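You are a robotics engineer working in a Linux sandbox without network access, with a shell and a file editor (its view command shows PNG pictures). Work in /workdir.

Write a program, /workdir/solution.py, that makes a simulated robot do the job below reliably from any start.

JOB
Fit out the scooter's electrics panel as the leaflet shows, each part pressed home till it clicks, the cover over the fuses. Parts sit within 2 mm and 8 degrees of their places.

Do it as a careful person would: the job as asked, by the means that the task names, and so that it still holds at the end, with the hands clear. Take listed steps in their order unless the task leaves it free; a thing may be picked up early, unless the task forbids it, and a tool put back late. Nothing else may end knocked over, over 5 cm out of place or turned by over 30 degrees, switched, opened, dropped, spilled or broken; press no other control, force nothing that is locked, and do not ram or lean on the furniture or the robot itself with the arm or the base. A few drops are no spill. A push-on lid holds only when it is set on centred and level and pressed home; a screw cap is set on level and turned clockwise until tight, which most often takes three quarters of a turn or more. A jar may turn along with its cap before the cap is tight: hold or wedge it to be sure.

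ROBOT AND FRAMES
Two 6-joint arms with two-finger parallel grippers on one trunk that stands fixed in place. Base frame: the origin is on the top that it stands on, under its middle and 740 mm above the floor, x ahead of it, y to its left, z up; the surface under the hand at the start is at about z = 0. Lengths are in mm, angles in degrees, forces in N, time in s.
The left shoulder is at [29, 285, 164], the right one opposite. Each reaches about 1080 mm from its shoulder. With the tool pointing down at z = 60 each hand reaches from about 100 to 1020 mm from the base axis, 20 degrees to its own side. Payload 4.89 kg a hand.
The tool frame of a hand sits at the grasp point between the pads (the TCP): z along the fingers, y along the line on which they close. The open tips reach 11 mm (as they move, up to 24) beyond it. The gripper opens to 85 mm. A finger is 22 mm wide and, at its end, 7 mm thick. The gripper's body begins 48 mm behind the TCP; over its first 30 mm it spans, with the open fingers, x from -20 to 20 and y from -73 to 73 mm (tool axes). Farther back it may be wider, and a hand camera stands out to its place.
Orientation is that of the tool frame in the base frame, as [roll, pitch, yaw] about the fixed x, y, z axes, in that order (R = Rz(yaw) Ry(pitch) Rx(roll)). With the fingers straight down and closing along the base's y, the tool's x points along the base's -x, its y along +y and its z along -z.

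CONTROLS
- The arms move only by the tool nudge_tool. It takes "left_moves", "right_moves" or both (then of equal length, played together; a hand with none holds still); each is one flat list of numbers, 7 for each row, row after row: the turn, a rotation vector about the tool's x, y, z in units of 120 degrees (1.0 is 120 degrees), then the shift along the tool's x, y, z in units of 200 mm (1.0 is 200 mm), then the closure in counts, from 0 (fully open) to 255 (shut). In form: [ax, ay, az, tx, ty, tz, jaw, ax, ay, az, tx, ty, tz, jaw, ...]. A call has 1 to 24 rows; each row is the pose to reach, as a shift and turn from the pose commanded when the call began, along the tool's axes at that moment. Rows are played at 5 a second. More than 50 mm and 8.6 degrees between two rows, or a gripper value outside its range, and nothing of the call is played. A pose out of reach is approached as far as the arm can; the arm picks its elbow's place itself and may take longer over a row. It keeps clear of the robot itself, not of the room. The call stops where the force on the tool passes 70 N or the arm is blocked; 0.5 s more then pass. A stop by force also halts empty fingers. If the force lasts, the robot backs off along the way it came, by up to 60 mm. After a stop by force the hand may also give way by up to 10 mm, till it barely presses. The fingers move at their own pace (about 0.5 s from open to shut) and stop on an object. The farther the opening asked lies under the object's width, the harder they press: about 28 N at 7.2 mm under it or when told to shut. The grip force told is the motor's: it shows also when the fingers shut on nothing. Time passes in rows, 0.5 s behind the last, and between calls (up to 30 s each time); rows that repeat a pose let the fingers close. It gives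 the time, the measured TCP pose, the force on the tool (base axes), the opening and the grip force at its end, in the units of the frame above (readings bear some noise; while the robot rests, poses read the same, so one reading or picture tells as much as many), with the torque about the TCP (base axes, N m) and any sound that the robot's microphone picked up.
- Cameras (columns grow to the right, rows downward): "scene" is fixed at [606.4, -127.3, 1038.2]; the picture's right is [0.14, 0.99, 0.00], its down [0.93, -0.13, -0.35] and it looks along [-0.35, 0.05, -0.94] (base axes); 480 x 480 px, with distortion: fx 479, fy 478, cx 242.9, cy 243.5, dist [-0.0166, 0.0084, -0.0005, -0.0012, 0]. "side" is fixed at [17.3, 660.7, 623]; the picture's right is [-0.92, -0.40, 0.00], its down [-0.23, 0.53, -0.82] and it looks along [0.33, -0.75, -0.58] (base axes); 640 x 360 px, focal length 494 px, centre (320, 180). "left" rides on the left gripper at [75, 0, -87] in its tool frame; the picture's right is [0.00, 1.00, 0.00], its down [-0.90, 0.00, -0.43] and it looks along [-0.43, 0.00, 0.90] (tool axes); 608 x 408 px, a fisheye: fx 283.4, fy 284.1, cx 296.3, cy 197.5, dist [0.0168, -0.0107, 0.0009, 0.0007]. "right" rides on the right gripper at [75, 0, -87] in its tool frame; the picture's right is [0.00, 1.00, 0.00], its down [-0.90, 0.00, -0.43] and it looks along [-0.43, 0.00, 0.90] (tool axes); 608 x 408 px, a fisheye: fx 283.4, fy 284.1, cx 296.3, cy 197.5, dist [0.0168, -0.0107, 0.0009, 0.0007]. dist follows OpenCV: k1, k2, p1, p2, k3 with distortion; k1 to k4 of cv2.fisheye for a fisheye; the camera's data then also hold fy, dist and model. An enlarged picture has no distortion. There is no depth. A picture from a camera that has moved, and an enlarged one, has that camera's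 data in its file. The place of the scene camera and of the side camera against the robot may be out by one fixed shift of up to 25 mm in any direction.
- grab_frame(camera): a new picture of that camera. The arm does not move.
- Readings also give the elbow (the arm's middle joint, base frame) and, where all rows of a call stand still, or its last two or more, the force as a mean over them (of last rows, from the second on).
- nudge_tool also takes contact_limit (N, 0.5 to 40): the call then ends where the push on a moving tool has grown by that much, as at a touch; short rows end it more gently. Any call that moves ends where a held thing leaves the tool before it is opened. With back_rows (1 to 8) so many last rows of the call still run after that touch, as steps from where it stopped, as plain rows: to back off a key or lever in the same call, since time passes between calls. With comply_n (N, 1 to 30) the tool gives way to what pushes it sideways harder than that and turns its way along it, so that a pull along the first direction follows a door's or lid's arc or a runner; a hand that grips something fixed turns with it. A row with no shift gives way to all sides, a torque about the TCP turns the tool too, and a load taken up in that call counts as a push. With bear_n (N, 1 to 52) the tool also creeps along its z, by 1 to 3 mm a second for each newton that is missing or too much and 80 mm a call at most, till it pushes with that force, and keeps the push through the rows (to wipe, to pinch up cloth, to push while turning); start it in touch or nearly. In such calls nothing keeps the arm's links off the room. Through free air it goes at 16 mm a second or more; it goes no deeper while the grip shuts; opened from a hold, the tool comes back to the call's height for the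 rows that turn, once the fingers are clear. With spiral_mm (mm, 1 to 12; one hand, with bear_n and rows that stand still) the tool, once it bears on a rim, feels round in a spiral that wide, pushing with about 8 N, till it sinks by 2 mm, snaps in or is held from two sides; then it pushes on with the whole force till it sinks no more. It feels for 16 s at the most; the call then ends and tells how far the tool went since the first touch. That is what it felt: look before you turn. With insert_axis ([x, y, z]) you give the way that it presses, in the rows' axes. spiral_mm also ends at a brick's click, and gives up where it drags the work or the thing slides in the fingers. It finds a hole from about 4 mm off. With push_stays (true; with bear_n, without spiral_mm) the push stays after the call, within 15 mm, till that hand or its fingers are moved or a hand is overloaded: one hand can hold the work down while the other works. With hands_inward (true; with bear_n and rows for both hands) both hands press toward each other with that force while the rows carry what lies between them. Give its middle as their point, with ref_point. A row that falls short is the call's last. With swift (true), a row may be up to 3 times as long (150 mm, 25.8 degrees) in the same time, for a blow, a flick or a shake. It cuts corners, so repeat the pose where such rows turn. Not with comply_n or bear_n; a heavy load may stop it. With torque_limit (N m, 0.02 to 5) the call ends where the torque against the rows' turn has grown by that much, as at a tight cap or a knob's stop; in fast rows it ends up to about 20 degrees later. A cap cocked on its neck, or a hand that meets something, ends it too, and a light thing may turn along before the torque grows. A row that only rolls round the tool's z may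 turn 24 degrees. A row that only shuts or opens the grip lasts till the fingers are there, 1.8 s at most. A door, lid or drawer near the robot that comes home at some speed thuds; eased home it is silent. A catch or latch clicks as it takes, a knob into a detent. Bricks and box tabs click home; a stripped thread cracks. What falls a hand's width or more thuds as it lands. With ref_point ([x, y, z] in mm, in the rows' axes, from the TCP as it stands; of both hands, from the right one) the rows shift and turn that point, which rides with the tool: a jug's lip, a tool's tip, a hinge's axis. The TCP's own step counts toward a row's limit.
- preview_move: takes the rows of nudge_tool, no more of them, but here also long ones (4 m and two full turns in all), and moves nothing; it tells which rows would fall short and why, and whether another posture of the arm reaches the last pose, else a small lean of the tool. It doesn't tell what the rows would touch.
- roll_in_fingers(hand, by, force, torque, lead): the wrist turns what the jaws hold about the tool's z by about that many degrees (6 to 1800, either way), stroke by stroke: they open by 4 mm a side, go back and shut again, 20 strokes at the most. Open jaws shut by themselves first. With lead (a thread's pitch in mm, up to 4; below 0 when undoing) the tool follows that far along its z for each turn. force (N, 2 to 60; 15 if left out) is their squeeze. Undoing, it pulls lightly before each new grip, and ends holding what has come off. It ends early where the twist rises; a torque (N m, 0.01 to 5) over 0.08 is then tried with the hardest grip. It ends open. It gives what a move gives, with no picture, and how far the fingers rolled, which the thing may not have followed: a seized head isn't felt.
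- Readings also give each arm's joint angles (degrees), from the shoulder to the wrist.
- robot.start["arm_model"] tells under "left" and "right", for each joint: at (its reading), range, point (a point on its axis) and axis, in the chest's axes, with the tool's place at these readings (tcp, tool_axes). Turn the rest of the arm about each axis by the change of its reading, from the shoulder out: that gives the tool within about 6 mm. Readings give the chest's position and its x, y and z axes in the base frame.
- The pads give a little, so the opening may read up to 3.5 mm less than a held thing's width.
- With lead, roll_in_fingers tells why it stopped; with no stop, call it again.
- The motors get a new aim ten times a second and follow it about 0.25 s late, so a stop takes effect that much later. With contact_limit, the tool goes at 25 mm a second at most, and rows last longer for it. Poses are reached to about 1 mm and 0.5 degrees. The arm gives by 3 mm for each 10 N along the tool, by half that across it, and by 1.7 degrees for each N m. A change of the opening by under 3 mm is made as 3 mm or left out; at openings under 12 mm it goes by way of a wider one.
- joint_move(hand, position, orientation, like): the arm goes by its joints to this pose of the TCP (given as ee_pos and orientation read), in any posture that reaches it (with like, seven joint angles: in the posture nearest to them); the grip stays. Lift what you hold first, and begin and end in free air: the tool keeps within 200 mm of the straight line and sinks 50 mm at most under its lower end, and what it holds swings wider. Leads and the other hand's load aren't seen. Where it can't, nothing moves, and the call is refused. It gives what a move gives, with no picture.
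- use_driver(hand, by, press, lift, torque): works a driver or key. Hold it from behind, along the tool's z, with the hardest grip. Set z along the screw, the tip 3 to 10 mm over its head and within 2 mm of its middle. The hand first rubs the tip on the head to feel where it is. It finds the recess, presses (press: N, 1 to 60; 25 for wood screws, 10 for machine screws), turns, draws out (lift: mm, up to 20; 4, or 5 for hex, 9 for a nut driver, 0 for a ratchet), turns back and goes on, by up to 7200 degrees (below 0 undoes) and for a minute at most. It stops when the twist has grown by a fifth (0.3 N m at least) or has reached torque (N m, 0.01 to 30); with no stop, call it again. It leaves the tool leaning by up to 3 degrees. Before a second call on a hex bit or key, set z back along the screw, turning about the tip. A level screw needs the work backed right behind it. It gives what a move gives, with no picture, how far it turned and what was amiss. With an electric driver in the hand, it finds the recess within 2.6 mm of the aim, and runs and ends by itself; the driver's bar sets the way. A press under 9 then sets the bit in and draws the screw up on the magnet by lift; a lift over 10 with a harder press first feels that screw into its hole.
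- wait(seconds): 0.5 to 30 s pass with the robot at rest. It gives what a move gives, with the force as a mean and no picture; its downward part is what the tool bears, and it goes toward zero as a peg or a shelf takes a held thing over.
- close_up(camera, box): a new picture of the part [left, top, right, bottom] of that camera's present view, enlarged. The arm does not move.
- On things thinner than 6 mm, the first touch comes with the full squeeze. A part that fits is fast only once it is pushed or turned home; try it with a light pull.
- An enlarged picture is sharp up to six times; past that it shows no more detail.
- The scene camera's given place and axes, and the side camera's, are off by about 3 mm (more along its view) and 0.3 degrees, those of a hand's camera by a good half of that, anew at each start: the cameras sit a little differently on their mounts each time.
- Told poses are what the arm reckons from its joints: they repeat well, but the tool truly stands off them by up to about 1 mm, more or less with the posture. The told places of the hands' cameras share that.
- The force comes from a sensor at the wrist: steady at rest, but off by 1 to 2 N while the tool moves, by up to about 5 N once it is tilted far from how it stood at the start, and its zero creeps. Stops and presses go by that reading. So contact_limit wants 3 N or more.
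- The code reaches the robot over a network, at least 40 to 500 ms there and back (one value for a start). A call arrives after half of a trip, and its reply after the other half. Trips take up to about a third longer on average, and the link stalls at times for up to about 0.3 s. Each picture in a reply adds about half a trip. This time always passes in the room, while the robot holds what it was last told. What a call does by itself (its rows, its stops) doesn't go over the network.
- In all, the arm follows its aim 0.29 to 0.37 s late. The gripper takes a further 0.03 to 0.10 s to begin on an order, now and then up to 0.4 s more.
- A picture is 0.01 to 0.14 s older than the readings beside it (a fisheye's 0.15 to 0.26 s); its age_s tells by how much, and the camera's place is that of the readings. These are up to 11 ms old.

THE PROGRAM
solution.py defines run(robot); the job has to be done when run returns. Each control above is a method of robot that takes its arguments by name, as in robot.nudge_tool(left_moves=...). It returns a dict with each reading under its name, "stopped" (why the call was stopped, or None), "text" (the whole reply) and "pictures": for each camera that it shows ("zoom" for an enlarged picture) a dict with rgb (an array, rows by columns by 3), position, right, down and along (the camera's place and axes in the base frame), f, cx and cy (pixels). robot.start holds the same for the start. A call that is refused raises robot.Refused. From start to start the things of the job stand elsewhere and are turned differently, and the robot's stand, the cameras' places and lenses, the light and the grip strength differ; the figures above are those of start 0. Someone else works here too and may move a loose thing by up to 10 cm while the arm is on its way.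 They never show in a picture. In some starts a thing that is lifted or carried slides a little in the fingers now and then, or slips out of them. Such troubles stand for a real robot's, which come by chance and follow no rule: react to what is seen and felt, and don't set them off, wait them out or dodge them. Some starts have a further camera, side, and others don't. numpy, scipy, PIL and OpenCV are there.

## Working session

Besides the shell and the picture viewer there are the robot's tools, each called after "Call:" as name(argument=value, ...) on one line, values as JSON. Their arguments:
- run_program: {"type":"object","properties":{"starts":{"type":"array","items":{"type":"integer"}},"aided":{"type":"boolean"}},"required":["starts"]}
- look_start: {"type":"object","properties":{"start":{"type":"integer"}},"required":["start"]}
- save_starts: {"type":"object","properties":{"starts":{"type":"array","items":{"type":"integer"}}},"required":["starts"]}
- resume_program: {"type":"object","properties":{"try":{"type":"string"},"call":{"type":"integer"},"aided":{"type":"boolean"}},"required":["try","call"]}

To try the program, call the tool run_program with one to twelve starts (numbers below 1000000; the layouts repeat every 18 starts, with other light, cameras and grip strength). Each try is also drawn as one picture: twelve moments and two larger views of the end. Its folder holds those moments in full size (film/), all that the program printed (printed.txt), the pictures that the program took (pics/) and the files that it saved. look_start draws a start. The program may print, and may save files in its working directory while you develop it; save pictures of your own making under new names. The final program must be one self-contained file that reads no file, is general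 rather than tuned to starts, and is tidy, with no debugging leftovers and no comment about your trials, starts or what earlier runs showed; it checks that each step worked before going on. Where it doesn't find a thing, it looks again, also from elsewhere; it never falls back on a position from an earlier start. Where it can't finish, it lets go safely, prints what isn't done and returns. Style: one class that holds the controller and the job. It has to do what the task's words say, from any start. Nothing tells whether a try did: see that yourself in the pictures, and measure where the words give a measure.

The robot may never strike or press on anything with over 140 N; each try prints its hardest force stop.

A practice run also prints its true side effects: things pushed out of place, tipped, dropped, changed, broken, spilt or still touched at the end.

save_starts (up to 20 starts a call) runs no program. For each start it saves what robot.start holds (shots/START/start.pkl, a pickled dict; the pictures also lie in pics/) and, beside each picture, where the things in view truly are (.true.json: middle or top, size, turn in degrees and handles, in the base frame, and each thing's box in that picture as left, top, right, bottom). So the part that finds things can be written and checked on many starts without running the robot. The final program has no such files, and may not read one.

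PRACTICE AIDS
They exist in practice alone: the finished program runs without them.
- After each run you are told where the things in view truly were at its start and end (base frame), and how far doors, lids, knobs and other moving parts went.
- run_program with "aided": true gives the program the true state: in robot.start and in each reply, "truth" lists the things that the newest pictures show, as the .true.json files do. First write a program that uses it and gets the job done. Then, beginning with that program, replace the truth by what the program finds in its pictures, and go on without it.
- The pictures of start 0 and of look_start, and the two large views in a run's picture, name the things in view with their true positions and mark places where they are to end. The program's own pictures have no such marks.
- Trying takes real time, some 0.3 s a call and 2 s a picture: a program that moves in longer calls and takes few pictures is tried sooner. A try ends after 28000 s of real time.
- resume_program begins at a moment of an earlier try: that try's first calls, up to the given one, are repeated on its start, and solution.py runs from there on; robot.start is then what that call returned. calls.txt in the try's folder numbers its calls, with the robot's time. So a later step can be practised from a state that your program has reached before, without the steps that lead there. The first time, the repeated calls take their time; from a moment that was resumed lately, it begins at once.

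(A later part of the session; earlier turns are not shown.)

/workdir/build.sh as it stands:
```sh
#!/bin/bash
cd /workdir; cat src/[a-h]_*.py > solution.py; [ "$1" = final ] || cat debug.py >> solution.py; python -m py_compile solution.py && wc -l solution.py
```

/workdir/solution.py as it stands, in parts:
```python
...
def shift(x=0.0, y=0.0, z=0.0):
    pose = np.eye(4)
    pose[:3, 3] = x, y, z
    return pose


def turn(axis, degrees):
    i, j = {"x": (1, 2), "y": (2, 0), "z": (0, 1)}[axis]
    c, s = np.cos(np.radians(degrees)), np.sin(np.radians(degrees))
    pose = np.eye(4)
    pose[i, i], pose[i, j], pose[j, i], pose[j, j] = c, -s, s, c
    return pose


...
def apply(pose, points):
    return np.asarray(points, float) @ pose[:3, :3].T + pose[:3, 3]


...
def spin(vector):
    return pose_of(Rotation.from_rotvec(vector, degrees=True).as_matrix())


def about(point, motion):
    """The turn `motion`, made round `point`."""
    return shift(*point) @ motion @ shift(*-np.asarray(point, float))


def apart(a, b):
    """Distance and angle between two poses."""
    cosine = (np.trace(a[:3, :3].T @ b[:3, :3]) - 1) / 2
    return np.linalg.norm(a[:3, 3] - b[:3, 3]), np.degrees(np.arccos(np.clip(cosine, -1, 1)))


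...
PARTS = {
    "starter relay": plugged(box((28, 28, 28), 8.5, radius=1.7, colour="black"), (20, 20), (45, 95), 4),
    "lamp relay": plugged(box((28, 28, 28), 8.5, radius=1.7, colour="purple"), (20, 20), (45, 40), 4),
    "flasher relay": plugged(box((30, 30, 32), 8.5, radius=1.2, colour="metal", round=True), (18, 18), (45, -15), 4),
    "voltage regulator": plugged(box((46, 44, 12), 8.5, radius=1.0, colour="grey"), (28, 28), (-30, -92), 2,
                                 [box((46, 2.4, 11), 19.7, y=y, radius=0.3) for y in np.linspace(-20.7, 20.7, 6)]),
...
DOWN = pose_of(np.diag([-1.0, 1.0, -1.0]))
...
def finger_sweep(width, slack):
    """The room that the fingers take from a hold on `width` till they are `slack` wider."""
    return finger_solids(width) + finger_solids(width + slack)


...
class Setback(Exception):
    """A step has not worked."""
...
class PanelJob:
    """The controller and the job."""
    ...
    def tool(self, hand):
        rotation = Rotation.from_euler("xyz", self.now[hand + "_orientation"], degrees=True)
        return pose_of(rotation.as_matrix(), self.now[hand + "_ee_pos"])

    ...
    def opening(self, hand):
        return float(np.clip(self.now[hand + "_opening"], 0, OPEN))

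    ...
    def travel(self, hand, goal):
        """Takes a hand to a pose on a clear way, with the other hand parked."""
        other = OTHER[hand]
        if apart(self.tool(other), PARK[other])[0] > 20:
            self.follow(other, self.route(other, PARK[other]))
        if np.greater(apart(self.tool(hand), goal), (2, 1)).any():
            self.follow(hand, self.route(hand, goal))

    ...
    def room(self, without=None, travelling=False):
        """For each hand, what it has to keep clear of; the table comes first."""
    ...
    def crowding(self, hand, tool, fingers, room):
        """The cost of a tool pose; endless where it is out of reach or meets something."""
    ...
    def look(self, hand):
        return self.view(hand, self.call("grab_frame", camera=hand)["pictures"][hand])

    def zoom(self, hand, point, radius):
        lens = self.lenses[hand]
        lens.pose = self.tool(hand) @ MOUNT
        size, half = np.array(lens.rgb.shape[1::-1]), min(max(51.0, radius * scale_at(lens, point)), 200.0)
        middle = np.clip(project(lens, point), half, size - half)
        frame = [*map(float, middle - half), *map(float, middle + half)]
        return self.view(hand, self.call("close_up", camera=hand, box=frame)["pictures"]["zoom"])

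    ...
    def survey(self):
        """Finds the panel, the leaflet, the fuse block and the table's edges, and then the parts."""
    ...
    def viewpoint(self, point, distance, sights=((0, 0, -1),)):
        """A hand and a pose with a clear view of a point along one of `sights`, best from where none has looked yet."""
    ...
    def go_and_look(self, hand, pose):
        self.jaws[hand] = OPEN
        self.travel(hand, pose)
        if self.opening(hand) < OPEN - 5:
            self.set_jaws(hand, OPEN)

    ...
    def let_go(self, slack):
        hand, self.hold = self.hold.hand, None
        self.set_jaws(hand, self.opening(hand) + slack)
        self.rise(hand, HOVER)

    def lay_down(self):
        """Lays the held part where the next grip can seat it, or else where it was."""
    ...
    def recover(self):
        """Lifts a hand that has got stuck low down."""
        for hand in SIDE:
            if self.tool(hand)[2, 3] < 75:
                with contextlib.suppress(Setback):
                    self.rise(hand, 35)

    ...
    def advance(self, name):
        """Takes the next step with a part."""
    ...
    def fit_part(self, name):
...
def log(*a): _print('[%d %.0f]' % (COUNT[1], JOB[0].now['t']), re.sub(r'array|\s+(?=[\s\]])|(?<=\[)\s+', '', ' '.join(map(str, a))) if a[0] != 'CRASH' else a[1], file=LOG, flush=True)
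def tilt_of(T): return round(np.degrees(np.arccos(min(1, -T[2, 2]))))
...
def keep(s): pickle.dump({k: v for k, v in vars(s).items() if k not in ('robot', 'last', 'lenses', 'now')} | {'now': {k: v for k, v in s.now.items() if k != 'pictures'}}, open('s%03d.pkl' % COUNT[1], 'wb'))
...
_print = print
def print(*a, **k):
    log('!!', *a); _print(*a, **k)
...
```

View /tmp/m.png

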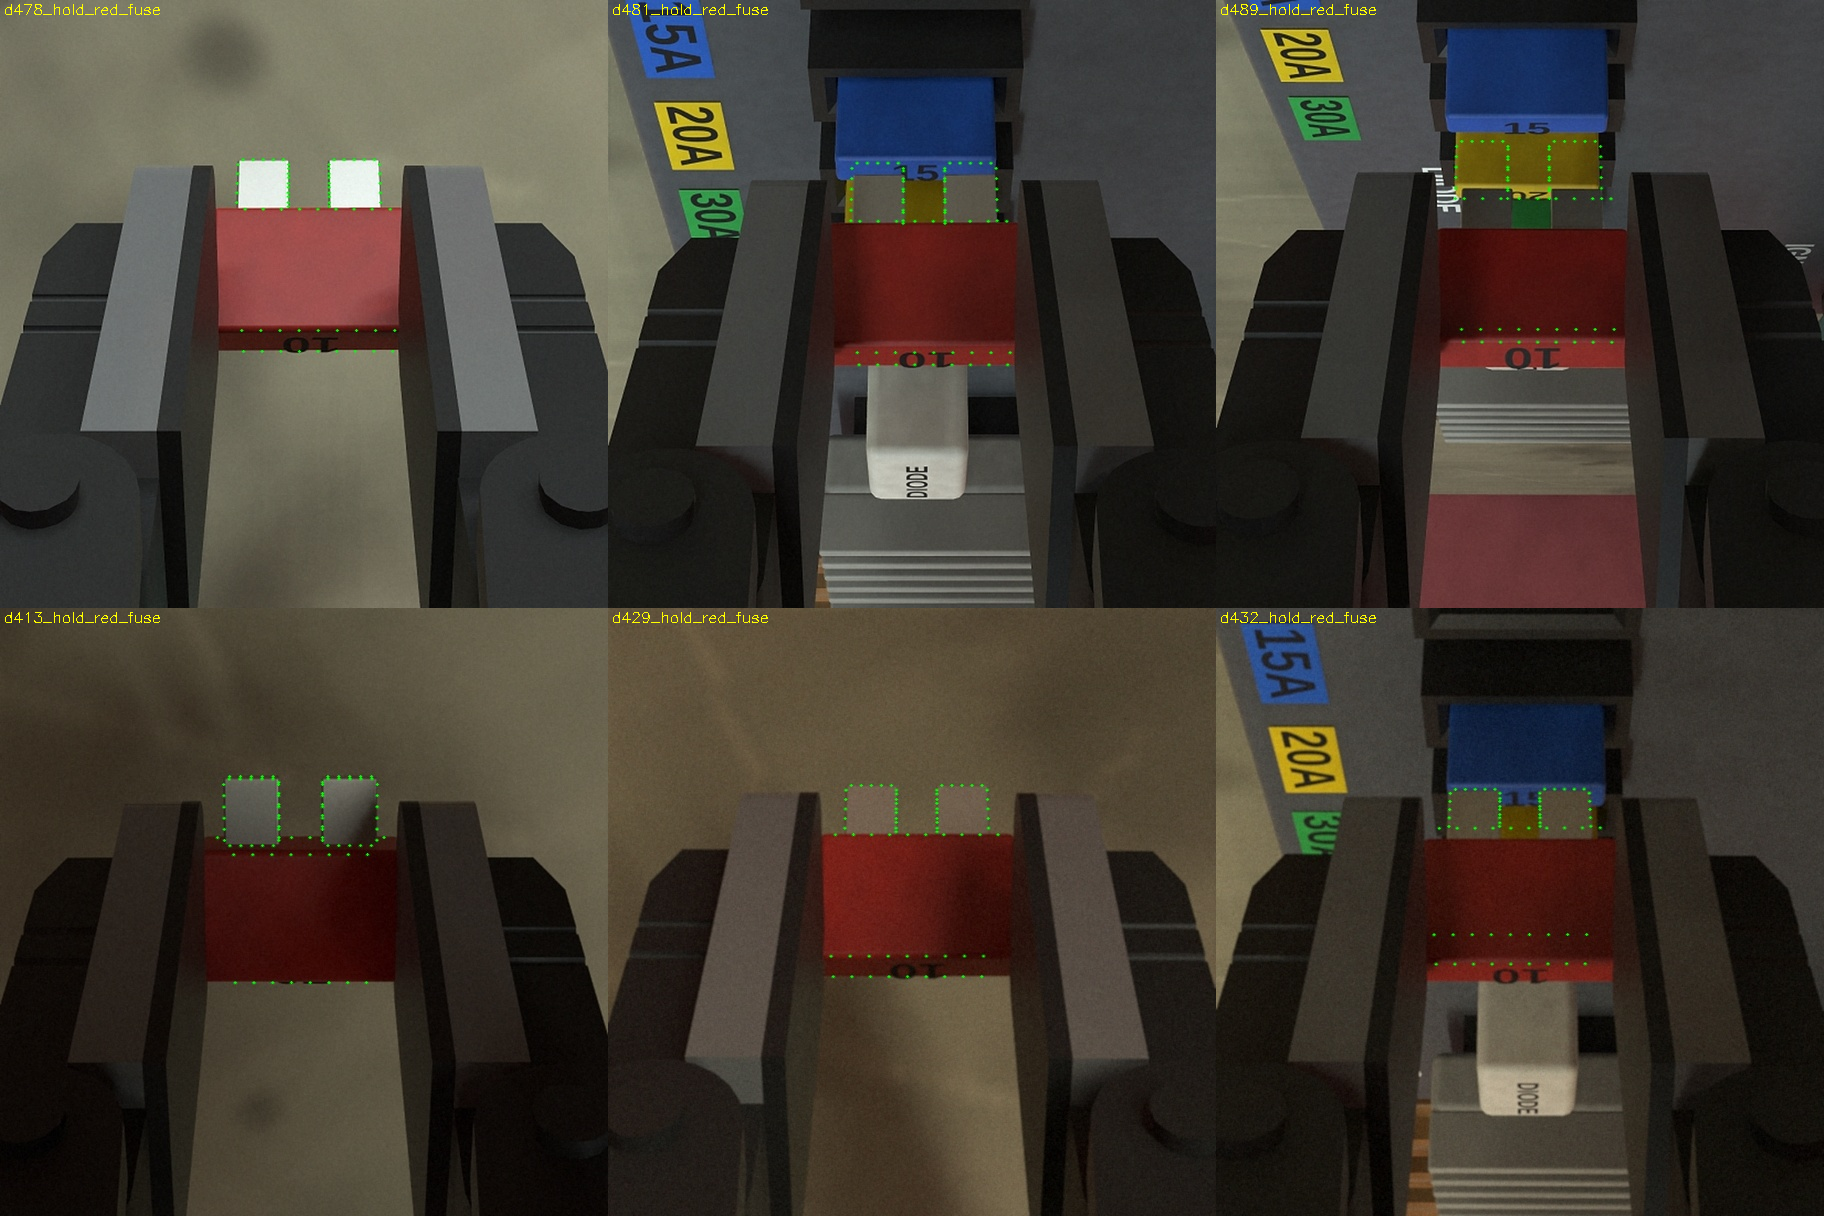

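```bash
cd /workdir && cat > exp1.py <<'EOF'

# grip soundness test: carry fuses to and fro with different squeezes and speeds
_play = PanelJob.play
def play2(s, hand, poses, **o):
    r = _play(s, hand, poses, **o)
    if s.hold and s.hold.hand == hand and ('left the tool' in (r['stopped'] or '') or s.opening(hand) < s.hold.width - 2.2):
        s.leads[s.hold.name], s.hold = s.tool(hand)[:3, 3] * [1, 1, 0], None
        raise Setback('it has left the fingers')
    return r
PanelJob.play = play2
_set = PanelJob.set_jaws
def set2(s, hand, o):
    _set(s, hand, o if o or not s.light else 15.8)
    if not o: log('grip', s.opening(hand), s.now[hand + '_grip_force'])
PanelJob.set_jaws = set2
def exp(s):
    global ROW
    s.light = False
    s.survey()
    fuses = [n for n in PARTS if PARTS[n].kind == 'fuse']
    conds = ['hard fast', 'light fast', 'hard slow']
    k = int(abs(s.panel[1, 3]) * 10)
    for trial in range(12):
        name = fuses[trial % 5]; cond = conds[(trial + k) % 3]; s.light = cond.startswith('light')
        try:
            for _ in range(6):
                if s.hold: break
                try: s.advance(name)
                except Lost: raise
                except Setback as e:
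                    print(name, e); s.recover()
                    if 'fingers' in str(e): _print('RESULT', cond, 'out at the lift')
            if not s.hold: continue
            hand = s.hold.hand; a = shift(z=20) @ s.tool(hand); room = s.room(travelling=True)
            b = min((shift(0, dy, 110) @ about(a[:3, 3], turn('z', w) @ spin(a[:3, 1] * p)) @ a for dy in (0, -40, 40) for w in (70, -70) for p in (-30, 30)),
                    key=lambda T: s.crowding(hand, T, finger_sweep(19, 0), room) + 3 * (T[2, 2] > -0.5))
            t0 = s.now['t']; tilt = tilt_of(a)
            if cond.endswith('slow'): ROW = (18.0, 3.0)
            try:
                while s.now['t'] - t0 < 50:
                    s.travel(hand, b); s.travel(hand, a)
                _print('RESULT', cond, 'tilt', tilt, 'kept for %.0f' % (s.now['t'] - t0))
                ROW = (44.0, 7.4); s.lay_down()
            except Setback as e:
                _print('RESULT', cond, 'tilt', tilt, e, 'after %.0f' % (s.now['t'] - t0))
                if s.hold: ROW = (44.0, 7.4); s.lay_down()
        except Setback as e: print(name, e); s.recover()
        finally: ROW = (44.0, 7.4)
PanelJob.run = exp
EOF
cp solution.py sol_good.py; cat exp1.py >> solution.py; python -m py_compile solution.py
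```

```text
(no output)
```

Call:
run_program(starts=[116,119,122,123])

```text
start 116: the program ran to its end; ended at 929 s after 386 calls; force stops 0; side effects: none; picture: runs/017_start116/film.png
truly, at the start (base frame, mm): starter relay middle [106.0, -3.0, 14.0], turned -74.0 degrees; lamp relay middle [199.0, 14.0, 14.0], turned 144.0 degrees; flasher relay middle [640.0, 171.0, 15.0], turned 79.0 degrees; ignition unit middle [345.0, -278.0, 15.0], turned -144.0 degrees; voltage regulator middle [434.0, -227.0, 16.0], turned -97.0 degrees; diode pack middle [480.0, 219.0, 8.0], turned -95.0 degrees; orange fuse middle [428.0, -296.0, 3.0], turned -134.0 degrees; red fuse middle [360.0, -357.0, 3.0], turned -169.0 degrees; blue fuse middle [170.0, -70.0, 3.0], turned 69.0 degrees; yellow fuse middle [443.0, -76.0, 3.0], turned -16.0 degrees; green fuse middle [141.0, -274.0, 3.0], turned -23.0 degrees; fuse cover middle [111.0, 137.0, 12.0], turned 129.0 degrees; leaflet middle [602.0, -109.0, 133.0], turned -96.0 degrees
truly, at the end (base frame, mm): starter relay middle [106.0, -3.0, 14.0], turned -74.0 degrees; lamp relay middle [199.0, 14.0, 14.0], turned 144.0 degrees; flasher relay middle [640.0, 171.0, 15.0], turned 79.0 degrees; ignition unit middle [345.0, -278.0, 15.0], turned -144.0 degrees; voltage regulator middle [434.0, -227.0, 16.0], turned -97.0 degrees; diode pack middle [480.0, 219.0, 8.0], turned -95.0 degrees; orange fuse middle [450.0, -299.0, 3.0], turned -161.0 degrees; red fuse middle [300.0, -376.0, 10.0], turned -180.0 degrees; blue fuse middle [346.0, -400.0, 3.0], turned 0.0 degrees; yellow fuse middle [353.0, -62.0, 27.0], turned 48.0 degrees; green fuse middle [274.0, 222.0, 3.0], turned 60.0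 degrees; fuse cover middle [111.0, 137.0, 12.0], turned 129.0 degrees
RESULT light fast tilt 45 the left arm did not get through after 5
RESULT hard slow tilt 0 it has left the fingers after 66
RESULT hard fast tilt 0 it has left the fingers after 35
RESULT light fast tilt 0 it has left the fingers after 3
RESULT hard slow tilt 0 kept for 58
RESULT hard fast tilt 60 it has left the fingers after 6
RESULT light fast tilt 0 it has left the fingers after 49
RESULT hard slow tilt 61 kept for 56
RESULT hard fast tilt 45 kept for 55
RESULT light fast tilt 60 it has left the fingers after 3
RESULT hard slow tilt 15 kept for 98
yellow fuse it is not to be seen

start 119: the program ran to its end; ended at 928 s after 368 calls; force stops 0; side effects: none; picture: runs/017_start119/film.png
truly, at the start (base frame, mm): starter relay middle [309.0, 316.0, 14.0], turned 128.0 degrees; lamp relay middle [293.0, 423.0, 14.0], turned 3.0 degrees; flasher relay middle [160.0, 206.0, 15.0], turned -112.0 degrees; ignition unit middle [99.0, 37.0, 15.0], turned 51.0 degrees; voltage regulator middle [276.0, -399.0, 16.0], turned 13.0 degrees; diode pack middle [409.0, 114.0, 8.0], turned -157.0 degrees; orange fuse middle [268.0, -342.0, 3.0], turned 36.0 degrees; red fuse middle [164.0, 111.0, 3.0], turned 176.0 degrees; blue fuse middle [449.0, -187.0, 3.0], turned 127.0 degrees; yellow fuse middle [310.0, -132.0, 3.0], turned 34.0 degrees; green fuse middle [176.0, -118.0, 3.0], turned -8.0 degrees; fuse cover middle [446.0, 358.0, 12.0], turned 81.0 degrees; leaflet middle [604.0, 205.0, 133.0], turned -90.0 degrees
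truly, at the end (base frame, mm): starter relay middle [309.0, 316.0, 14.0], turned 128.0 degrees; lamp relay middle [293.0, 423.0, 14.0], turned 3.0 degrees; flasher relay middle [160.0, 206.0, 15.0], turned -112.0 degrees; ignition unit middle [99.0, 37.0, 15.0], turned 51.0 degrees; voltage regulator middle [276.0, -399.0, 16.0], turned 13.0 degrees; diode pack middle [409.0, 114.0, 8.0], turned -157.0 degrees; orange fuse middle [355.0, -330.0, 3.0], turned 31.0 degrees; red fuse middle [173.0, 144.0, 3.0], turned 161.0 degrees; blue fuse middle [289.0, -204.0, 3.0], turned 178.0 degrees; yellow fuse middle [553.0, -205.0, 3.0], turned -60.0 degrees; green fuse middle [371.0, -174.0, 3.0], turned -30.0 degrees; fuse cover middle [446.0, 358.0, 12.0], turned 81.0 degrees; fuse block middle [240.0, -190.0, 6.0], turned -90.0 degrees; leaflet middle [604.0, 205.0, 133.0], turned -90.0 degrees
RESULT hard slow tilt 60 it has left the fingers after 32
RESULT hard fast tilt 0 kept for 51
RESULT hard fast tilt 0 it has left the fingers after 57
RESULT light fast tilt 60 kept for 51
RESULT hard slow tilt 0 it has left the fingers after 33
RESULT hard fast tilt 15 it has left the fingers after 19
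RESULT light fast tilt 15 kept for 52
RESULT hard slow tilt 60 it has left the fingers after 38
RESULT hard fast tilt 0 it has left the fingers after 19
RESULT light fast tilt 0 it has left the fingers after 40
RESULT hard slow tilt 15 it has left the fingers after 92
RESULT hard fast tilt 60 kept for 51
RESULT light fast tilt 0 kept for 52

start 122: the program ran to its end; ended at 843 s after 341 calls; force stops 0; side effects: none; picture: runs/017_start122/film.png
truly, at the start (base frame, mm): starter relay middle [221.0, 32.0, 14.0], turned 132.0 degrees; lamp relay middle [458.0, 78.0, 14.0], turned 145.0 degrees; flasher relay middle [252.0, 95.0, 15.0], turned -107.0 degrees; ignition unit middle [183.0, -359.0, 15.0], turned 125.0 degrees; voltage regulator middle [383.0, -335.0, 16.0], turned -89.0 degrees; diode pack middle [166.0, 317.0, 8.0], turned 124.0 degrees; orange fuse middle [481.0, -194.0, 3.0], turned 9.0 degrees; red fuse middle [449.0, -334.0, 3.0], turned -130.0 degrees; blue fuse middle [498.0, -33.0, 3.0], turned -171.0 degrees; yellow fuse middle [493.0, -144.0, 3.0], turned 41.0 degrees; green fuse middle [380.0, -233.0, 3.0], turned 92.0 degrees; fuse cover middle [350.0, 309.0, 12.0], turned 99.0 degrees; leaflet middle [659.0, 47.0, 133.0], turned -85.0 degrees; fuse block middle [290.0, -240.0, 6.0], turned -90.0 degrees
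truly, at the end (base frame, mm): starter relay middle [221.0, 32.0, 14.0], turned 132.0 degrees; lamp relay middle [458.0, 78.0, 14.0], turned 145.0 degrees; flasher relay middle [252.0, 95.0, 15.0], turned -107.0 degrees; ignition unit middle [183.0, -359.0, 15.0], turned 125.0 degrees; voltage regulator middle [383.0, -335.0, 16.0], turned -89.0 degrees; diode pack middle [166.0, 317.0, 8.0], turned 124.0 degrees; orange fuse middle [568.0, -142.0, 3.0], turned -137.0 degrees; red fuse middle [572.0, -500.0, 3.0], turned -1.0 degrees; blue fuse middle [454.0, 44.0, 3.0], turned -138.0 degrees; yellow fuse middle [407.0, -187.0, 10.0], turned -98.0 degrees; green fuse middle [370.0, -142.0, 3.0], turned -158.0 degrees; fuse cover middle [350.0, 309.0, 12.0], turned 99.0 degrees; fuse block middle [290.0, -240.0, 6.0], turned -90.0 degrees; leaflet middle [659.0, 47.0, 133.0], turned -85.0 degrees
RESULT hard slow tilt 45 kept for 57
RESULT hard fast tilt 60 it has left the fingers after 10
RESULT light fast tilt 0 kept for 52
RESULT hard slow tilt 1 kept for 59
orange fuse the right arm did not get through
orange fuse the left arm did not get through
orange fuse the fingers did not shut on it
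RESULT hard fast out at the lift
RESULT light fast tilt 60 kept for 52
RESULT light fast tilt 60 it has left the fingers after 56
RESULT hard slow tilt 60 kept for 54
RESULT hard fast tilt 60 it has left the fingers after 55
RESULT light fast tilt 60 it has left the fingers after 14
RESULT hard slow tilt 45 it has left the fingers after 40
RESULT hard fast tilt 60 it has left the fingers after 2
RESULT light fast tilt 0 it has left the fingers after 13

start 123: the program ran to its end; ended at 1182 s after 420 calls; force stops 0; side effects: none; picture: runs/017_start123/film.png
truly, at the start (base frame, mm): starter relay middle [114.0, 268.0, 14.0], turned 32.0 degrees; lamp relay middle [216.0, 280.0, 14.0], turned 177.0 degrees; flasher relay middle [262.0, 45.0, 15.0], turned -30.0 degrees; ignition unit middle [425.0, -383.0, 15.0], turned 118.0 degrees; voltage regulator middle [349.0, -473.0, 16.0], turned -148.0 degrees; diode pack middle [511.0, 54.0, 8.0], turned -10.0 degrees; orange fuse middle [137.0, -237.0, 3.0], turned -2.0 degrees; red fuse middle [492.0, -179.0, 3.0], turned 146.0 degrees; blue fuse middle [247.0, -203.0, 3.0], turned -129.0 degrees; yellow fuse middle [448.0, -151.0, 3.0], turned 172.0 degrees; green fuse middle [479.0, -230.0, 3.0], turned -146.0 degrees; fuse cover middle [349.0, 171.0, 12.0], turned 145.0 degrees; leaflet middle [654.0, 37.0, 133.0], turned -88.0 degrees; fuse block middle [290.0, -340.0, 6.0], turned -90.0 degrees
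truly, at the end (base frame, mm): starter relay middle [114.0, 268.0, 14.0], turned 32.0 degrees; lamp relay middle [216.0, 280.0, 14.0], turned 177.0 degrees; flasher relay middle [262.0, 45.0, 15.0], turned -30.0 degrees; ignition unit middle [425.0, -383.0, 15.0], turned 118.0 degrees; voltage regulator middle [349.0, -473.0, 16.0], turned -148.0 degrees; diode pack middle [511.0, 54.0, 8.0], turned -10.0 degrees; orange fuse middle [577.0, -347.0, 3.0], turned 60.0 degrees; red fuse middle [500.0, -197.0, 3.0], turned 90.0 degrees; blue fuse middle [200.0, -153.0, 3.0], turned -90.0 degrees; yellow fuse middle [500.0, -122.0, 3.0], turned 91.0 degrees; green fuse middle [499.0, -298.0, 3.0], turned 120.0 degrees; fuse cover middle [349.0, 171.0, 12.0], turned 145.0 degrees; leaflet middle [654.0, 37.0, 133.0], turned -88.0 degrees; fuse block middle [290.0, -340.0, 6.0], turned -90.0 degrees
RESULT hard fast tilt 0 kept for 55
RESULT light fast tilt 0 kept for 62
RESULT hard slow tilt 0 kept for 62
RESULT hard fast tilt 0 kept for 56
RESULT light fast tilt 45 kept for 55
RESULT hard slow tilt 60 kept for 61
RESULT hard fast tilt 0 kept for 56
RESULT light fast tilt 60 kept for 56
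RESULT hard slow tilt 60 kept for 60
RESULT hard fast tilt 60 kept for 57
RESULT light fast tilt 45 kept for 55
RESULT hard slow tilt 60 kept for 62
```

```bash
cd /workdir && python - <<'EOF'
import json,glob
print(open(glob.glob('shots/0/pics/*scene*true.json')[0]).read()[:700])
EOF
cat > exp2.py <<'EOF'

# data collection: fuses dropped on the panel and the block, seen from several sides
def exp(s):
    s.survey()
    rng = np.random.default_rng(int(abs(s.panel[1, 3]) * 1000))
    names = list(PARTS); first = 6 + int(rng.integers(0, 3)); data = []
    for name in names[:first]: s.fit_part(name)
    for name in names[first:11]:
        for _ in range(8):
            if s.hold: break
            try: s.advance(name)
            except Lost: break
            except Setback as e: print(name, e); s.recover()
        if not s.hold: continue
        u = rng.uniform()
        if u < 0.55: p = apply(s.panel, [-35 + rng.uniform(-20, 20), rng.uniform(-20, 100), 70])
        elif u < 0.8: p = apply(s.panel, [rng.uniform(-50, 55), rng.uniform(-100, 100), 90])
        else: p = apply(s.block, [rng.uniform(-10, 10), rng.uniform(-60, 60), 45])
        hand, room = s.hold.hand, s.room(travelling=True)
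        T = min((shift(*p) @ turn('z', w) @ turn('y', t) @ DOWN @ shift(z=-22) for w in range(0, 360, 45) for t in (-30, 0, 30)),
                key=lambda T: s.crowding(hand, T, finger_sweep(30, 0), room) + apart(T, s.tool(hand))[1] / 100 + rng.uniform())
        try:
            s.travel(hand, T); s.let_go(13)
        except Setback as e:
            print(name, e); s.recover()
            if s.hold: s.let_go(13)
        try:
            v = s.viewpoint(p * [1, 1, 0], 290); s.go_and_look(*v); s.look(v[0]); wide = COUNT[1]
            tr = [t for t in s.now.get('truth', []) if t.get('name') == name]
            log('DROPPED', name, p, tr)
            if not tr: continue
            m = np.array(tr[0]['middle'], float); views = []
            for w, t in ((0, 0), (0, 30), (90, 30), (180, 30), (270, 30)):
                v = s.viewpoint(m, 190, [apply(turn('z', w) @ turn('y', t), [0, 0, -1])])
                s.go_and_look(*v); s.zoom(v[0], m, 45); views.append(COUNT[1])
            keep(s); data.append(dict(name=name, truth=tr[0], wide=wide, views=views, state=COUNT[1]))
            pickle.dump(data, open('drops.pkl', 'wb'))
        except Setback as e: print(name, e); s.recover()
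PanelJob.run = exp
EOF
./build.sh; cat exp2.py >> solution.py; python -m py_compile solution.py
```

```text
{"time_s": 0.0, "things": [{"name": "starter relay", "centre": [548.0, 263.0, 14.0], "size": [28.0, 28.0, 36.0], "yaw": -173.0, "tilt": 90, "foot_top_z": [0.0, 28.0], "box": [410, 351, 430, 371]}, {"name": "lamp relay", "centre": [157.0, -13.0, 14.0], "size": [28.0, 28.0, 36.0], "yaw": 180.0, "tilt": 90, "foot_top_z": [0.0, 28.0], "box": [254, 202, 268, 221]}, {"name": "flasher relay", "centre": [249.0, 48.0, 15.0], "size": [30.0, 30.0, 40.0], "yaw": 55.0, "tilt": 90, "foot_top_z": [0.0, 30.0], "box": [283, 234, 303, 252]}, {"name": "ignition unit", "centre": [231.0, -32.0, 15.0], "size": [56.0, 40.0, 30.0], "yaw": 177.0, "tilt": 0, "foot_top_z": [0.0, 31.0], "box": [249, 227, 268, 254]}, {"
1730 solution.py
```

```bash
cd /workdir && sed -i "s/tr\[0\]\['middle'\]/tr[0]['centre']/" exp2.py && ./build.sh; cat exp2.py >> solution.py; python -m py_compile solution.py
```

```text
1730 solution.py
```

Call:
run_program(starts=[126,127,128,130,132,136,138,142], aided=true)

```text
start 126: the program ran to its end; ended at 709 s after 423 calls; force stops 0; side effects: none; picture: runs/018_start126/film.png
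truly, at the start (base frame, mm): starter relay middle [548.0, 264.0, 14.0], turned -173.0 degrees; lamp relay middle [157.0, -13.0, 14.0], turned 180.0 degrees; flasher relay middle [249.0, 48.0, 15.0], turned 55.0 degrees; ignition unit middle [231.0, -31.0, 15.0], turned 177.0 degrees; voltage regulator middle [396.0, -449.0, 16.0], turned -93.0 degrees; diode pack middle [398.0, 154.0, 8.0], turned -88.0 degrees; orange fuse middle [496.0, -111.0, 3.0], turned 55.0 degrees; red fuse middle [365.0, -275.0, 3.0], turned 134.0 degrees; blue fuse middle [277.0, -494.0, 3.0], turned 93.0 degrees; yellow fuse middle [200.0, -376.0, 3.0], turned 4.0 degrees; green fuse middle [206.0, -272.0, 3.0], turned -154.0 degrees; fuse cover middle [440.0, 220.0, 12.0], turned 167.0 degrees; leaflet middle [636.0, -119.0, 133.0], turned -89.0 degrees
truly, at the end (base frame, mm): starter relay middle [405.0, 25.0, 42.0], turned 180.0 degrees; lamp relay middle [405.0, -30.0, 42.0], turned 180.0 degrees; flasher relay middle [405.0, -85.0, 44.0], turned -90.0 degrees; ignition unit middle [405.0, -155.0, 39.0], turned -90.0 degrees; voltage regulator middle [330.0, -162.0, 40.0], turned 90.0 degrees; diode pack middle [325.0, -105.0, 39.0], turned -90.0 degrees; orange fuse middle [314.0, 33.0, 36.0], turned 137.0 degrees; red fuse middle [333.0, -214.0, 13.0], turned 154.0 degrees; blue fuse middle [309.0, -125.0, 27.0], turned 180.0 degrees; yellow fuse middle [325.0, -47.0, 34.0], turned 90.0 degrees; green fuse middle [325.0, -71.0, 34.0], turned 91.0 degrees; fuse cover middle [440.0, 220.0, 12.0], turned 167.0 degrees; fuse block middle [290.0, -340.0, 6.0], turned -90.0 degrees; leaflet middle [636.0, -119.0, 133.0], turned -89.0 degrees
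starter relay: it has shifted in the fingers
diode pack: it is not where it was
red fuse it has left the fingers

start 127: the program ran to its end; ended at 894 s after 492 calls; force stops 0; side effects: none; picture: runs/018_start127/film.png
truly, at the start (base frame, mm): starter relay middle [392.0, 184.0, 14.0], turned -174.0 degrees; lamp relay middle [518.0, -30.0, 14.0], turned 115.0 degrees; flasher relay middle [305.0, 218.0, 15.0], turned 18.0 degrees; ignition unit middle [571.0, -422.0, 15.0], turned -109.0 degrees; voltage regulator middle [486.0, -131.0, 16.0], turned 58.0 degrees; diode pack middle [332.0, 138.0, 8.0], turned 61.0 degrees; orange fuse middle [388.0, -275.0, 3.0], turned -146.0 degrees; red fuse middle [474.0, -257.0, 3.0], turned -55.0 degrees; blue fuse middle [194.0, -301.0, 3.0], turned -13.0 degrees; yellow fuse middle [458.0, -302.0, 3.0], turned 54.0 degrees; green fuse middle [409.0, -487.0, 3.0], turned 161.0 degrees; fuse cover middle [500.0, 203.0, 12.0], turned -120.0 degrees; leaflet middle [668.0, 7.0, 133.0], turned -92.0 degrees
truly, at the end (base frame, mm): starter relay middle [405.0, 25.0, 42.0], turned -90.0 degrees; lamp relay middle [405.0, -30.0, 42.0], turned -90.0 degrees; flasher relay middle [405.0, -85.0, 45.0], turned -90.0 degrees; ignition unit middle [405.0, -155.0, 39.0], turned -90.0 degrees; voltage regulator middle [330.0, -162.0, 40.0], turned 90.0 degrees; diode pack middle [325.0, -105.0, 39.0], turned 90.0 degrees; orange fuse middle [176.0, -134.0, 3.0], turned -18.0 degrees; red fuse middle [324.0, -35.0, 34.0], turned -96.0 degrees; blue fuse middle [355.0, -328.0, 3.0], turned 4.0 degrees; yellow fuse middle [302.0, -40.0, 27.0], turned -107.0 degrees; green fuse middle [325.0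, -71.0, 34.0], turned 90.0 degrees; fuse cover middle [500.0, 203.0, 12.0], turned -120.0 degrees; fuse block middle [290.0, -340.0, 6.0], turned -90.0 degrees
voltage regulator: it does not click home

start 128: the program ran to its end; ended at 767 s after 441 calls; force stops 1, the hardest at 70 N; side effects: none; picture: runs/018_start128/film.png
truly, at the start (base frame, mm): starter relay middle [504.0, 233.0, 14.0], turned -5.0 degrees; lamp relay middle [438.0, 449.0, 14.0], turned 92.0 degrees; flasher relay middle [222.0, 332.0, 15.0], turned -135.0 degrees; ignition unit middle [500.0, 79.0, 15.0], turned 159.0 degrees; voltage regulator middle [416.0, -105.0, 16.0], turned -87.0 degrees; diode pack middle [443.0, 345.0, 8.0], turned 102.0 degrees; orange fuse middle [474.0, -230.0, 3.0], turned -42.0 degrees; red fuse middle [418.0, -215.0, 3.0], turned 92.0 degrees; blue fuse middle [134.0, -99.0, 3.0], turned 116.0 degrees; yellow fuse middle [204.0, -13.0, 3.0], turned -4.0 degrees; green fuse middle [518.0, 14.0, 3.0], turned -112.0 degrees; fuse cover middle [543.0, 377.0, 12.0], turned 178.0 degrees; leaflet middle [663.0, 110.0, 133.0], turned -94.0 degrees; fuse block middle [290.0, -140.0, 6.0], turned -90.0 degrees
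truly, at the end (base frame, mm): starter relay middle [405.0, 226.0, 43.0], turned -90.0 degrees; lamp relay middle [405.0, 170.0, 42.0], turned -180.0 degrees; flasher relay middle [405.0, 116.0, 44.0], turned 89.0 degrees; ignition unit middle [405.0, 45.0, 39.0], turned 90.0 degrees; voltage regulator middle [330.0, 38.0, 40.0], turned 90.0 degrees; diode pack middle [325.0, 95.0, 38.0], turned 90.0 degrees; orange fuse middle [379.0, 198.0, 31.0], turned 6.0 degrees; red fuse middle [373.0, 231.0, 27.0], turned -38.0 degrees; blue fuse middle [392.0, 198.0, 27.0], turned -42.0 degrees; yellow fuse middle [325.0, 153.0, 34.0], turned 89.0 degrees; green fuse middle [324.0, 129.0, 35.0], turned -93.0 degrees; fuse cover middle [543.0, 377.0, 12.0], turned 178.0 degrees; fuse block middle [290.0, -140.0, 6.0], turned -90.0 degrees; leaflet middle [663.0, 110.0, 133.0], turned -94.0 degrees
starter relay: it is not where it was
green fuse: it has left the fingers
green fuse: it has left the fingers
green fuse: it has left the fingers
green fuse: it has left the fingers
green fuse: it is not to be seen

start 130: the program ran to its end; ended at 862 s after 428 calls; force stops 0; side effects: none; picture: runs/018_start130/film.png
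truly, at the start (base frame, mm): starter relay middle [392.0, 267.0, 14.0], turned -158.0 degrees; lamp relay middle [140.0, 290.0, 14.0], turned 161.0 degrees; flasher relay middle [469.0, 215.0, 15.0], turned -80.0 degrees; ignition unit middle [338.0, -253.0, 15.0], turned -95.0 degrees; voltage regulator middle [177.0, -84.0, 16.0], turned 115.0 degrees; diode pack middle [168.0, 63.0, 8.0], turned -122.0 degrees; orange fuse middle [107.0, 124.0, 3.0], turned 43.0 degrees; red fuse middle [492.0, -247.0, 3.0], turned 22.0 degrees; blue fuse middle [499.0, -329.0, 3.0], turned 120.0 degrees; yellow fuse middle [465.0, -13.0, 3.0], turned -28.0 degrees; green fuse middle [96.0, -241.0, 3.0], turned 151.0 degrees; fuse cover middle [452.0, 369.0, 12.0], turned 125.0 degrees; leaflet middle [615.0, 139.0, 133.0], turned -91.0 degrees; fuse block middle [240.0, -240.0, 6.0], turned -90.0 degrees
truly, at the end (base frame, mm): starter relay middle [355.0, 125.0, 43.0], turned 91.0 degrees; lamp relay middle [355.0, 70.0, 42.0], turned -179.0 degrees; flasher relay middle [355.0, 15.0, 44.0], turned -178.0 degrees; ignition unit middle [355.0, -55.0, 39.0], turned 90.0 degrees; voltage regulator middle [280.0, -62.0, 40.0], turned 90.0 degrees; diode pack middle [275.0, -5.0, 38.0], turned -90.0 degrees; orange fuse middle [207.0, -109.0, 10.0], turned 18.0 degrees; red fuse middle [329.0, 74.0, 27.0], turned 64.0 degrees; blue fuse middle [251.0, 70.0, 27.0], turned -165.0 degrees; yellow fuse middle [275.0, 53.0, 34.0], turned 90.0 degrees; green fuse middle [275.0, 29.0, 34.0], turned 89.0 degrees; fuse cover middle [452.0, 369.0, 12.0], turned 125.0 degrees; fuse block middle [240.0, -240.0, 6.0], turned -90.0 degrees
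ignition unit: it has left the fingers
yellow fuse: the fingers did not shut on it
orange fuse it has left the fingers

start 132: the program ran to its end; ended at 1306 s after 622 calls; force stops 0; side effects: none; picture: runs/018_start132/film.png
truly, at the start (base frame, mm): starter relay middle [190.0, 127.0, 14.0], turned 11.0 degrees; lamp relay middle [129.0, 304.0, 14.0], turned 116.0 degrees; flasher relay middle [325.0, 281.0, 15.0], turned 3.0 degrees; ignition unit middle [357.0, -274.0, 15.0], turned 67.0 degrees; voltage regulator middle [440.0, -41.0, 16.0], turned 161.0 degrees; diode pack middle [466.0, 64.0, 8.0], turned -92.0 degrees; orange fuse middle [330.0, -353.0, 3.0], turned 10.0 degrees; red fuse middle [173.0, 5.0, 3.0], turned 128.0 degrees; blue fuse middle [423.0, -139.0, 3.0], turned 19.0 degrees; yellow fuse middle [366.0, -189.0, 3.0], turned 12.0 degrees; green fuse middle [266.0, -370.0, 3.0], turned -36.0 degrees; fuse cover middle [459.0, 320.0, 12.0], turned -83.0 degrees; leaflet middle [613.0, 23.0, 133.0], turned -93.0 degrees; fuse block middle [240.0, -240.0, 6.0], turned -90.0 degrees
truly, at the end (base frame, mm): starter relay middle [354.0, 125.0, 43.0], turned 180.0 degrees; lamp relay middle [355.0, 70.0, 42.0], turned -180.0 degrees; flasher relay middle [355.0, 15.0, 44.0], turned -90.0 degrees; ignition unit middle [355.0, -55.0, 39.0], turned -90.0 degrees; voltage regulator middle [200.0, 293.0, 16.0], turned 90.0 degrees; diode pack middle [275.0, -5.0, 38.0], turned -90.0 degrees; orange fuse middle [349.0, 42.0, 28.0], turned -171.0 degrees; red fuse middle [488.0, -25.0, 3.0], turned 72.0 degrees; blue fuse middle [306.0, 47.0, 27.0], turned -143.0 degrees; yellow fuse middle [330.0, 37.0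, 27.0], turned 148.0 degrees; green fuse middle [275.0, 29.0, 35.0], turned 91.0 degrees; fuse cover middle [459.0, 320.0, 12.0], turned -83.0 degrees; leaflet middle [613.0, 23.0, 133.0], turned -93.0 degrees; fuse block middle [240.0, -240.0, 6.0], turned -90.0 degrees
voltage regulator: the right arm did not get through
voltage regulator: it is not where it was
voltage regulator: it is not where it was
voltage regulator: it is not where it was
voltage regulator: it is not where it was
voltage regulator: it is not where it was
voltage regulator: it is not where it was
voltage regulator: it is not where it was
voltage regulator: it is not where it was
voltage regulator: the left arm did not get through
red fuse it has left the fingers

start 136: the program ran to its end; ended at 720 s after 381 calls; force stops 0; side effects: none; picture: runs/018_start136/film.png
truly, at the start (base frame, mm): starter relay middle [496.0, 156.0, 14.0], turned -28.0 degrees; lamp relay middle [467.0, 273.0, 14.0], turned -51.0 degrees; flasher relay middle [183.0, -78.0, 15.0], turned 116.0 degrees; ignition unit middle [491.0, -95.0, 15.0], turned 119.0 degrees; voltage regulator middle [490.0, -203.0, 16.0], turned -20.0 degrees; diode pack middle [127.0, 245.0, 8.0], turned 155.0 degrees; orange fuse middle [137.0, -220.0, 3.0], turned -8.0 degrees; red fuse middle [237.0, -105.0, 3.0], turned -117.0 degrees; blue fuse middle [378.0, -227.0, 3.0], turned 19.0 degrees; yellow fuse middle [219.0, -258.0, 3.0], turned -128.0 degrees; green fuse middle [232.0, 23.0, 3.0], turned -33.0 degrees; fuse cover middle [340.0, 317.0, 12.0], turned -112.0 degrees; leaflet middle [662.0, 38.0, 133.0], turned -89.0 degrees
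truly, at the end (base frame, mm): starter relay middle [405.0, 125.0, 42.0], turned 90.0 degrees; lamp relay middle [405.0, 70.0, 42.0], turned -180.0 degrees; flasher relay middle [405.0, 15.0, 44.0], turned -180.0 degrees; ignition unit middle [405.0, -55.0, 39.0], turned -90.0 degrees; voltage regulator middle [330.0, -62.0, 40.0], turned 90.0 degrees; diode pack middle [325.0, -5.0, 39.0], turned -90.0 degrees; orange fuse middle [383.0, 33.0, 27.0], turned 106.0 degrees; red fuse middle [318.0, 42.0, 34.0], turned 97.0 degrees; blue fuse middle [86.0, 167.0, 3.0], turned 42.0 degrees; yellow fuse middle [301.0, 31.0, 27.0], turned -9.0 degrees; green fuse middle [291.0, -257.0, 15.0], turned -49.0 degrees; fuse cover middle [340.0, 317.0, 12.0], turned -112.0 degrees; fuse block middle [290.0, -240.0, 6.0], turned -90.0 degrees; leaflet middle [662.0, 38.0, 133.0], turned -89.0 degrees
diode pack: the left arm did not get through
blue fuse it is not where it was

start 138: the program ran to its end; ended at 776 s after 384 calls; force stops 0; side effects: none; picture: runs/018_start138/film.png
truly, at the start (base frame, mm): starter relay middle [185.0, 222.0, 14.0], turned 95.0 degrees; lamp relay middle [269.0, 214.0, 14.0], turned 162.0 degrees; flasher relay middle [233.0, -55.0, 15.0], turned -84.0 degrees; ignition unit middle [487.0, -97.0, 15.0], turned 7.0 degrees; voltage regulator middle [454.0, -176.0, 16.0], turned -60.0 degrees; diode pack middle [318.0, 316.0, 8.0], turned -34.0 degrees; orange fuse middle [341.0, -192.0, 3.0], turned -24.0 degrees; red fuse middle [215.0, 104.0, 3.0], turned -14.0 degrees; blue fuse middle [492.0, 72.0, 3.0], turned 21.0 degrees; yellow fuse middle [203.0, 41.0, 3.0], turned -21.0 degrees; green fuse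 middle [191.0, -326.0, 3.0], turned -159.0 degrees; fuse cover middle [589.0, 387.0, 12.0], turned 89.0 degrees; leaflet middle [641.0, 67.0, 133.0], turned -91.0 degrees; fuse block middle [290.0, -240.0, 6.0], turned -90.0 degrees
truly, at the end (base frame, mm): starter relay middle [405.0, 125.0, 42.0], turned 90.0 degrees; lamp relay middle [405.0, 70.0, 42.0], turned -180.0 degrees; flasher relay middle [405.0, 15.0, 44.0], turned -180.0 degrees; ignition unit middle [405.0, -55.0, 39.0], turned -90.0 degrees; voltage regulator middle [330.0, -62.0, 40.0], turned -90.0 degrees; diode pack middle [325.0, -5.0, 38.0], turned 90.0 degrees; orange fuse middle [323.0, 15.0, 31.0], turned -90.0 degrees; red fuse middle [370.0, -107.0, 19.0], turned 92.0 degrees; blue fuse middle [434.0, 128.0, 3.0], turned 71.0 degrees; yellow fuse middle [325.0, 53.0, 34.0], turned 90.0 degrees; green fuse middle [325.0, 29.0, 34.0], turned 90.0 degrees; fuse cover middle [589.0, 387.0, 12.0], turned 89.0 degrees; fuse block middle [290.0, -240.0, 6.0], turned -90.0 degrees; leaflet middle [641.0, 67.0, 133.0], turned -91.0 degrees
voltage regulator: it is not where it was
blue fuse the fingers did not shut on it

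start 142: the program ran to its end; ended at 721 s after 375 calls; force stops 0; side effects: none; picture: runs/018_start142/film.png
truly, at the start (base frame, mm): starter relay middle [196.0, 216.0, 14.0], turned 163.0 degrees; lamp relay middle [297.0, 393.0, 14.0], turned -124.0 degrees; flasher relay middle [399.0, 453.0, 15.0], turned -174.0 degrees; ignition unit middle [132.0, 8.0, 15.0], turned -165.0 degrees; voltage regulator middle [488.0, 22.0, 16.0], turned -73.0 degrees; diode pack middle [254.0, 206.0, 8.0], turned 2.0 degrees; orange fuse middle [506.0, -61.0, 3.0], turned -34.0 degrees; red fuse middle [369.0, -137.0, 3.0], turned -161.0 degrees; blue fuse middle [469.0, -290.0, 3.0], turned 72.0 degrees; yellow fuse middle [127.0, -121.0, 3.0], turned -129.0 degrees; green fuse middle [357.0, -210.0, 3.0], turned 15.0 degrees; fuse cover middle [621.0, 441.0, 12.0], turned 2.0 degrees; leaflet middle [647.0, 134.0, 133.0], turned -88.0 degrees; fuse block middle [290.0, -140.0, 6.0], turned -90.0 degrees
truly, at the end (base frame, mm): starter relay middle [405.0, 225.0, 43.0], turned 90.0 degrees; lamp relay middle [405.0, 170.0, 42.0], turned -90.0 degrees; flasher relay middle [405.0, 114.0, 45.0], turned -90.0 degrees; ignition unit middle [405.0, 45.0, 39.0], turned -90.0 degrees; voltage regulator middle [330.0, 38.0, 40.0], turned -90.0 degrees; diode pack middle [325.0, 95.0, 38.0], turned 89.0 degrees; orange fuse middle [381.0, 171.0, 27.0], turned 145.0 degrees; red fuse middle [297.0, -186.0, 11.0], turned -90.0 degrees; blue fuse middle [348.0, 170.0, 27.0], turned 124.0 degrees; yellow fuse middle [325.0, 153.0, 34.0], turned 90.0 degrees; green fuse middle [325.0, 129.0, 34.0], turned 90.0 degrees; fuse cover middle [621.0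, 441.0, 12.0], turned 2.0 degrees; fuse block middle [290.0, -140.0, 6.0], turned -90.0 degrees; leaflet middle [647.0, 134.0, 133.0], turned -88.0 degrees
starter relay: it is not where it was
```

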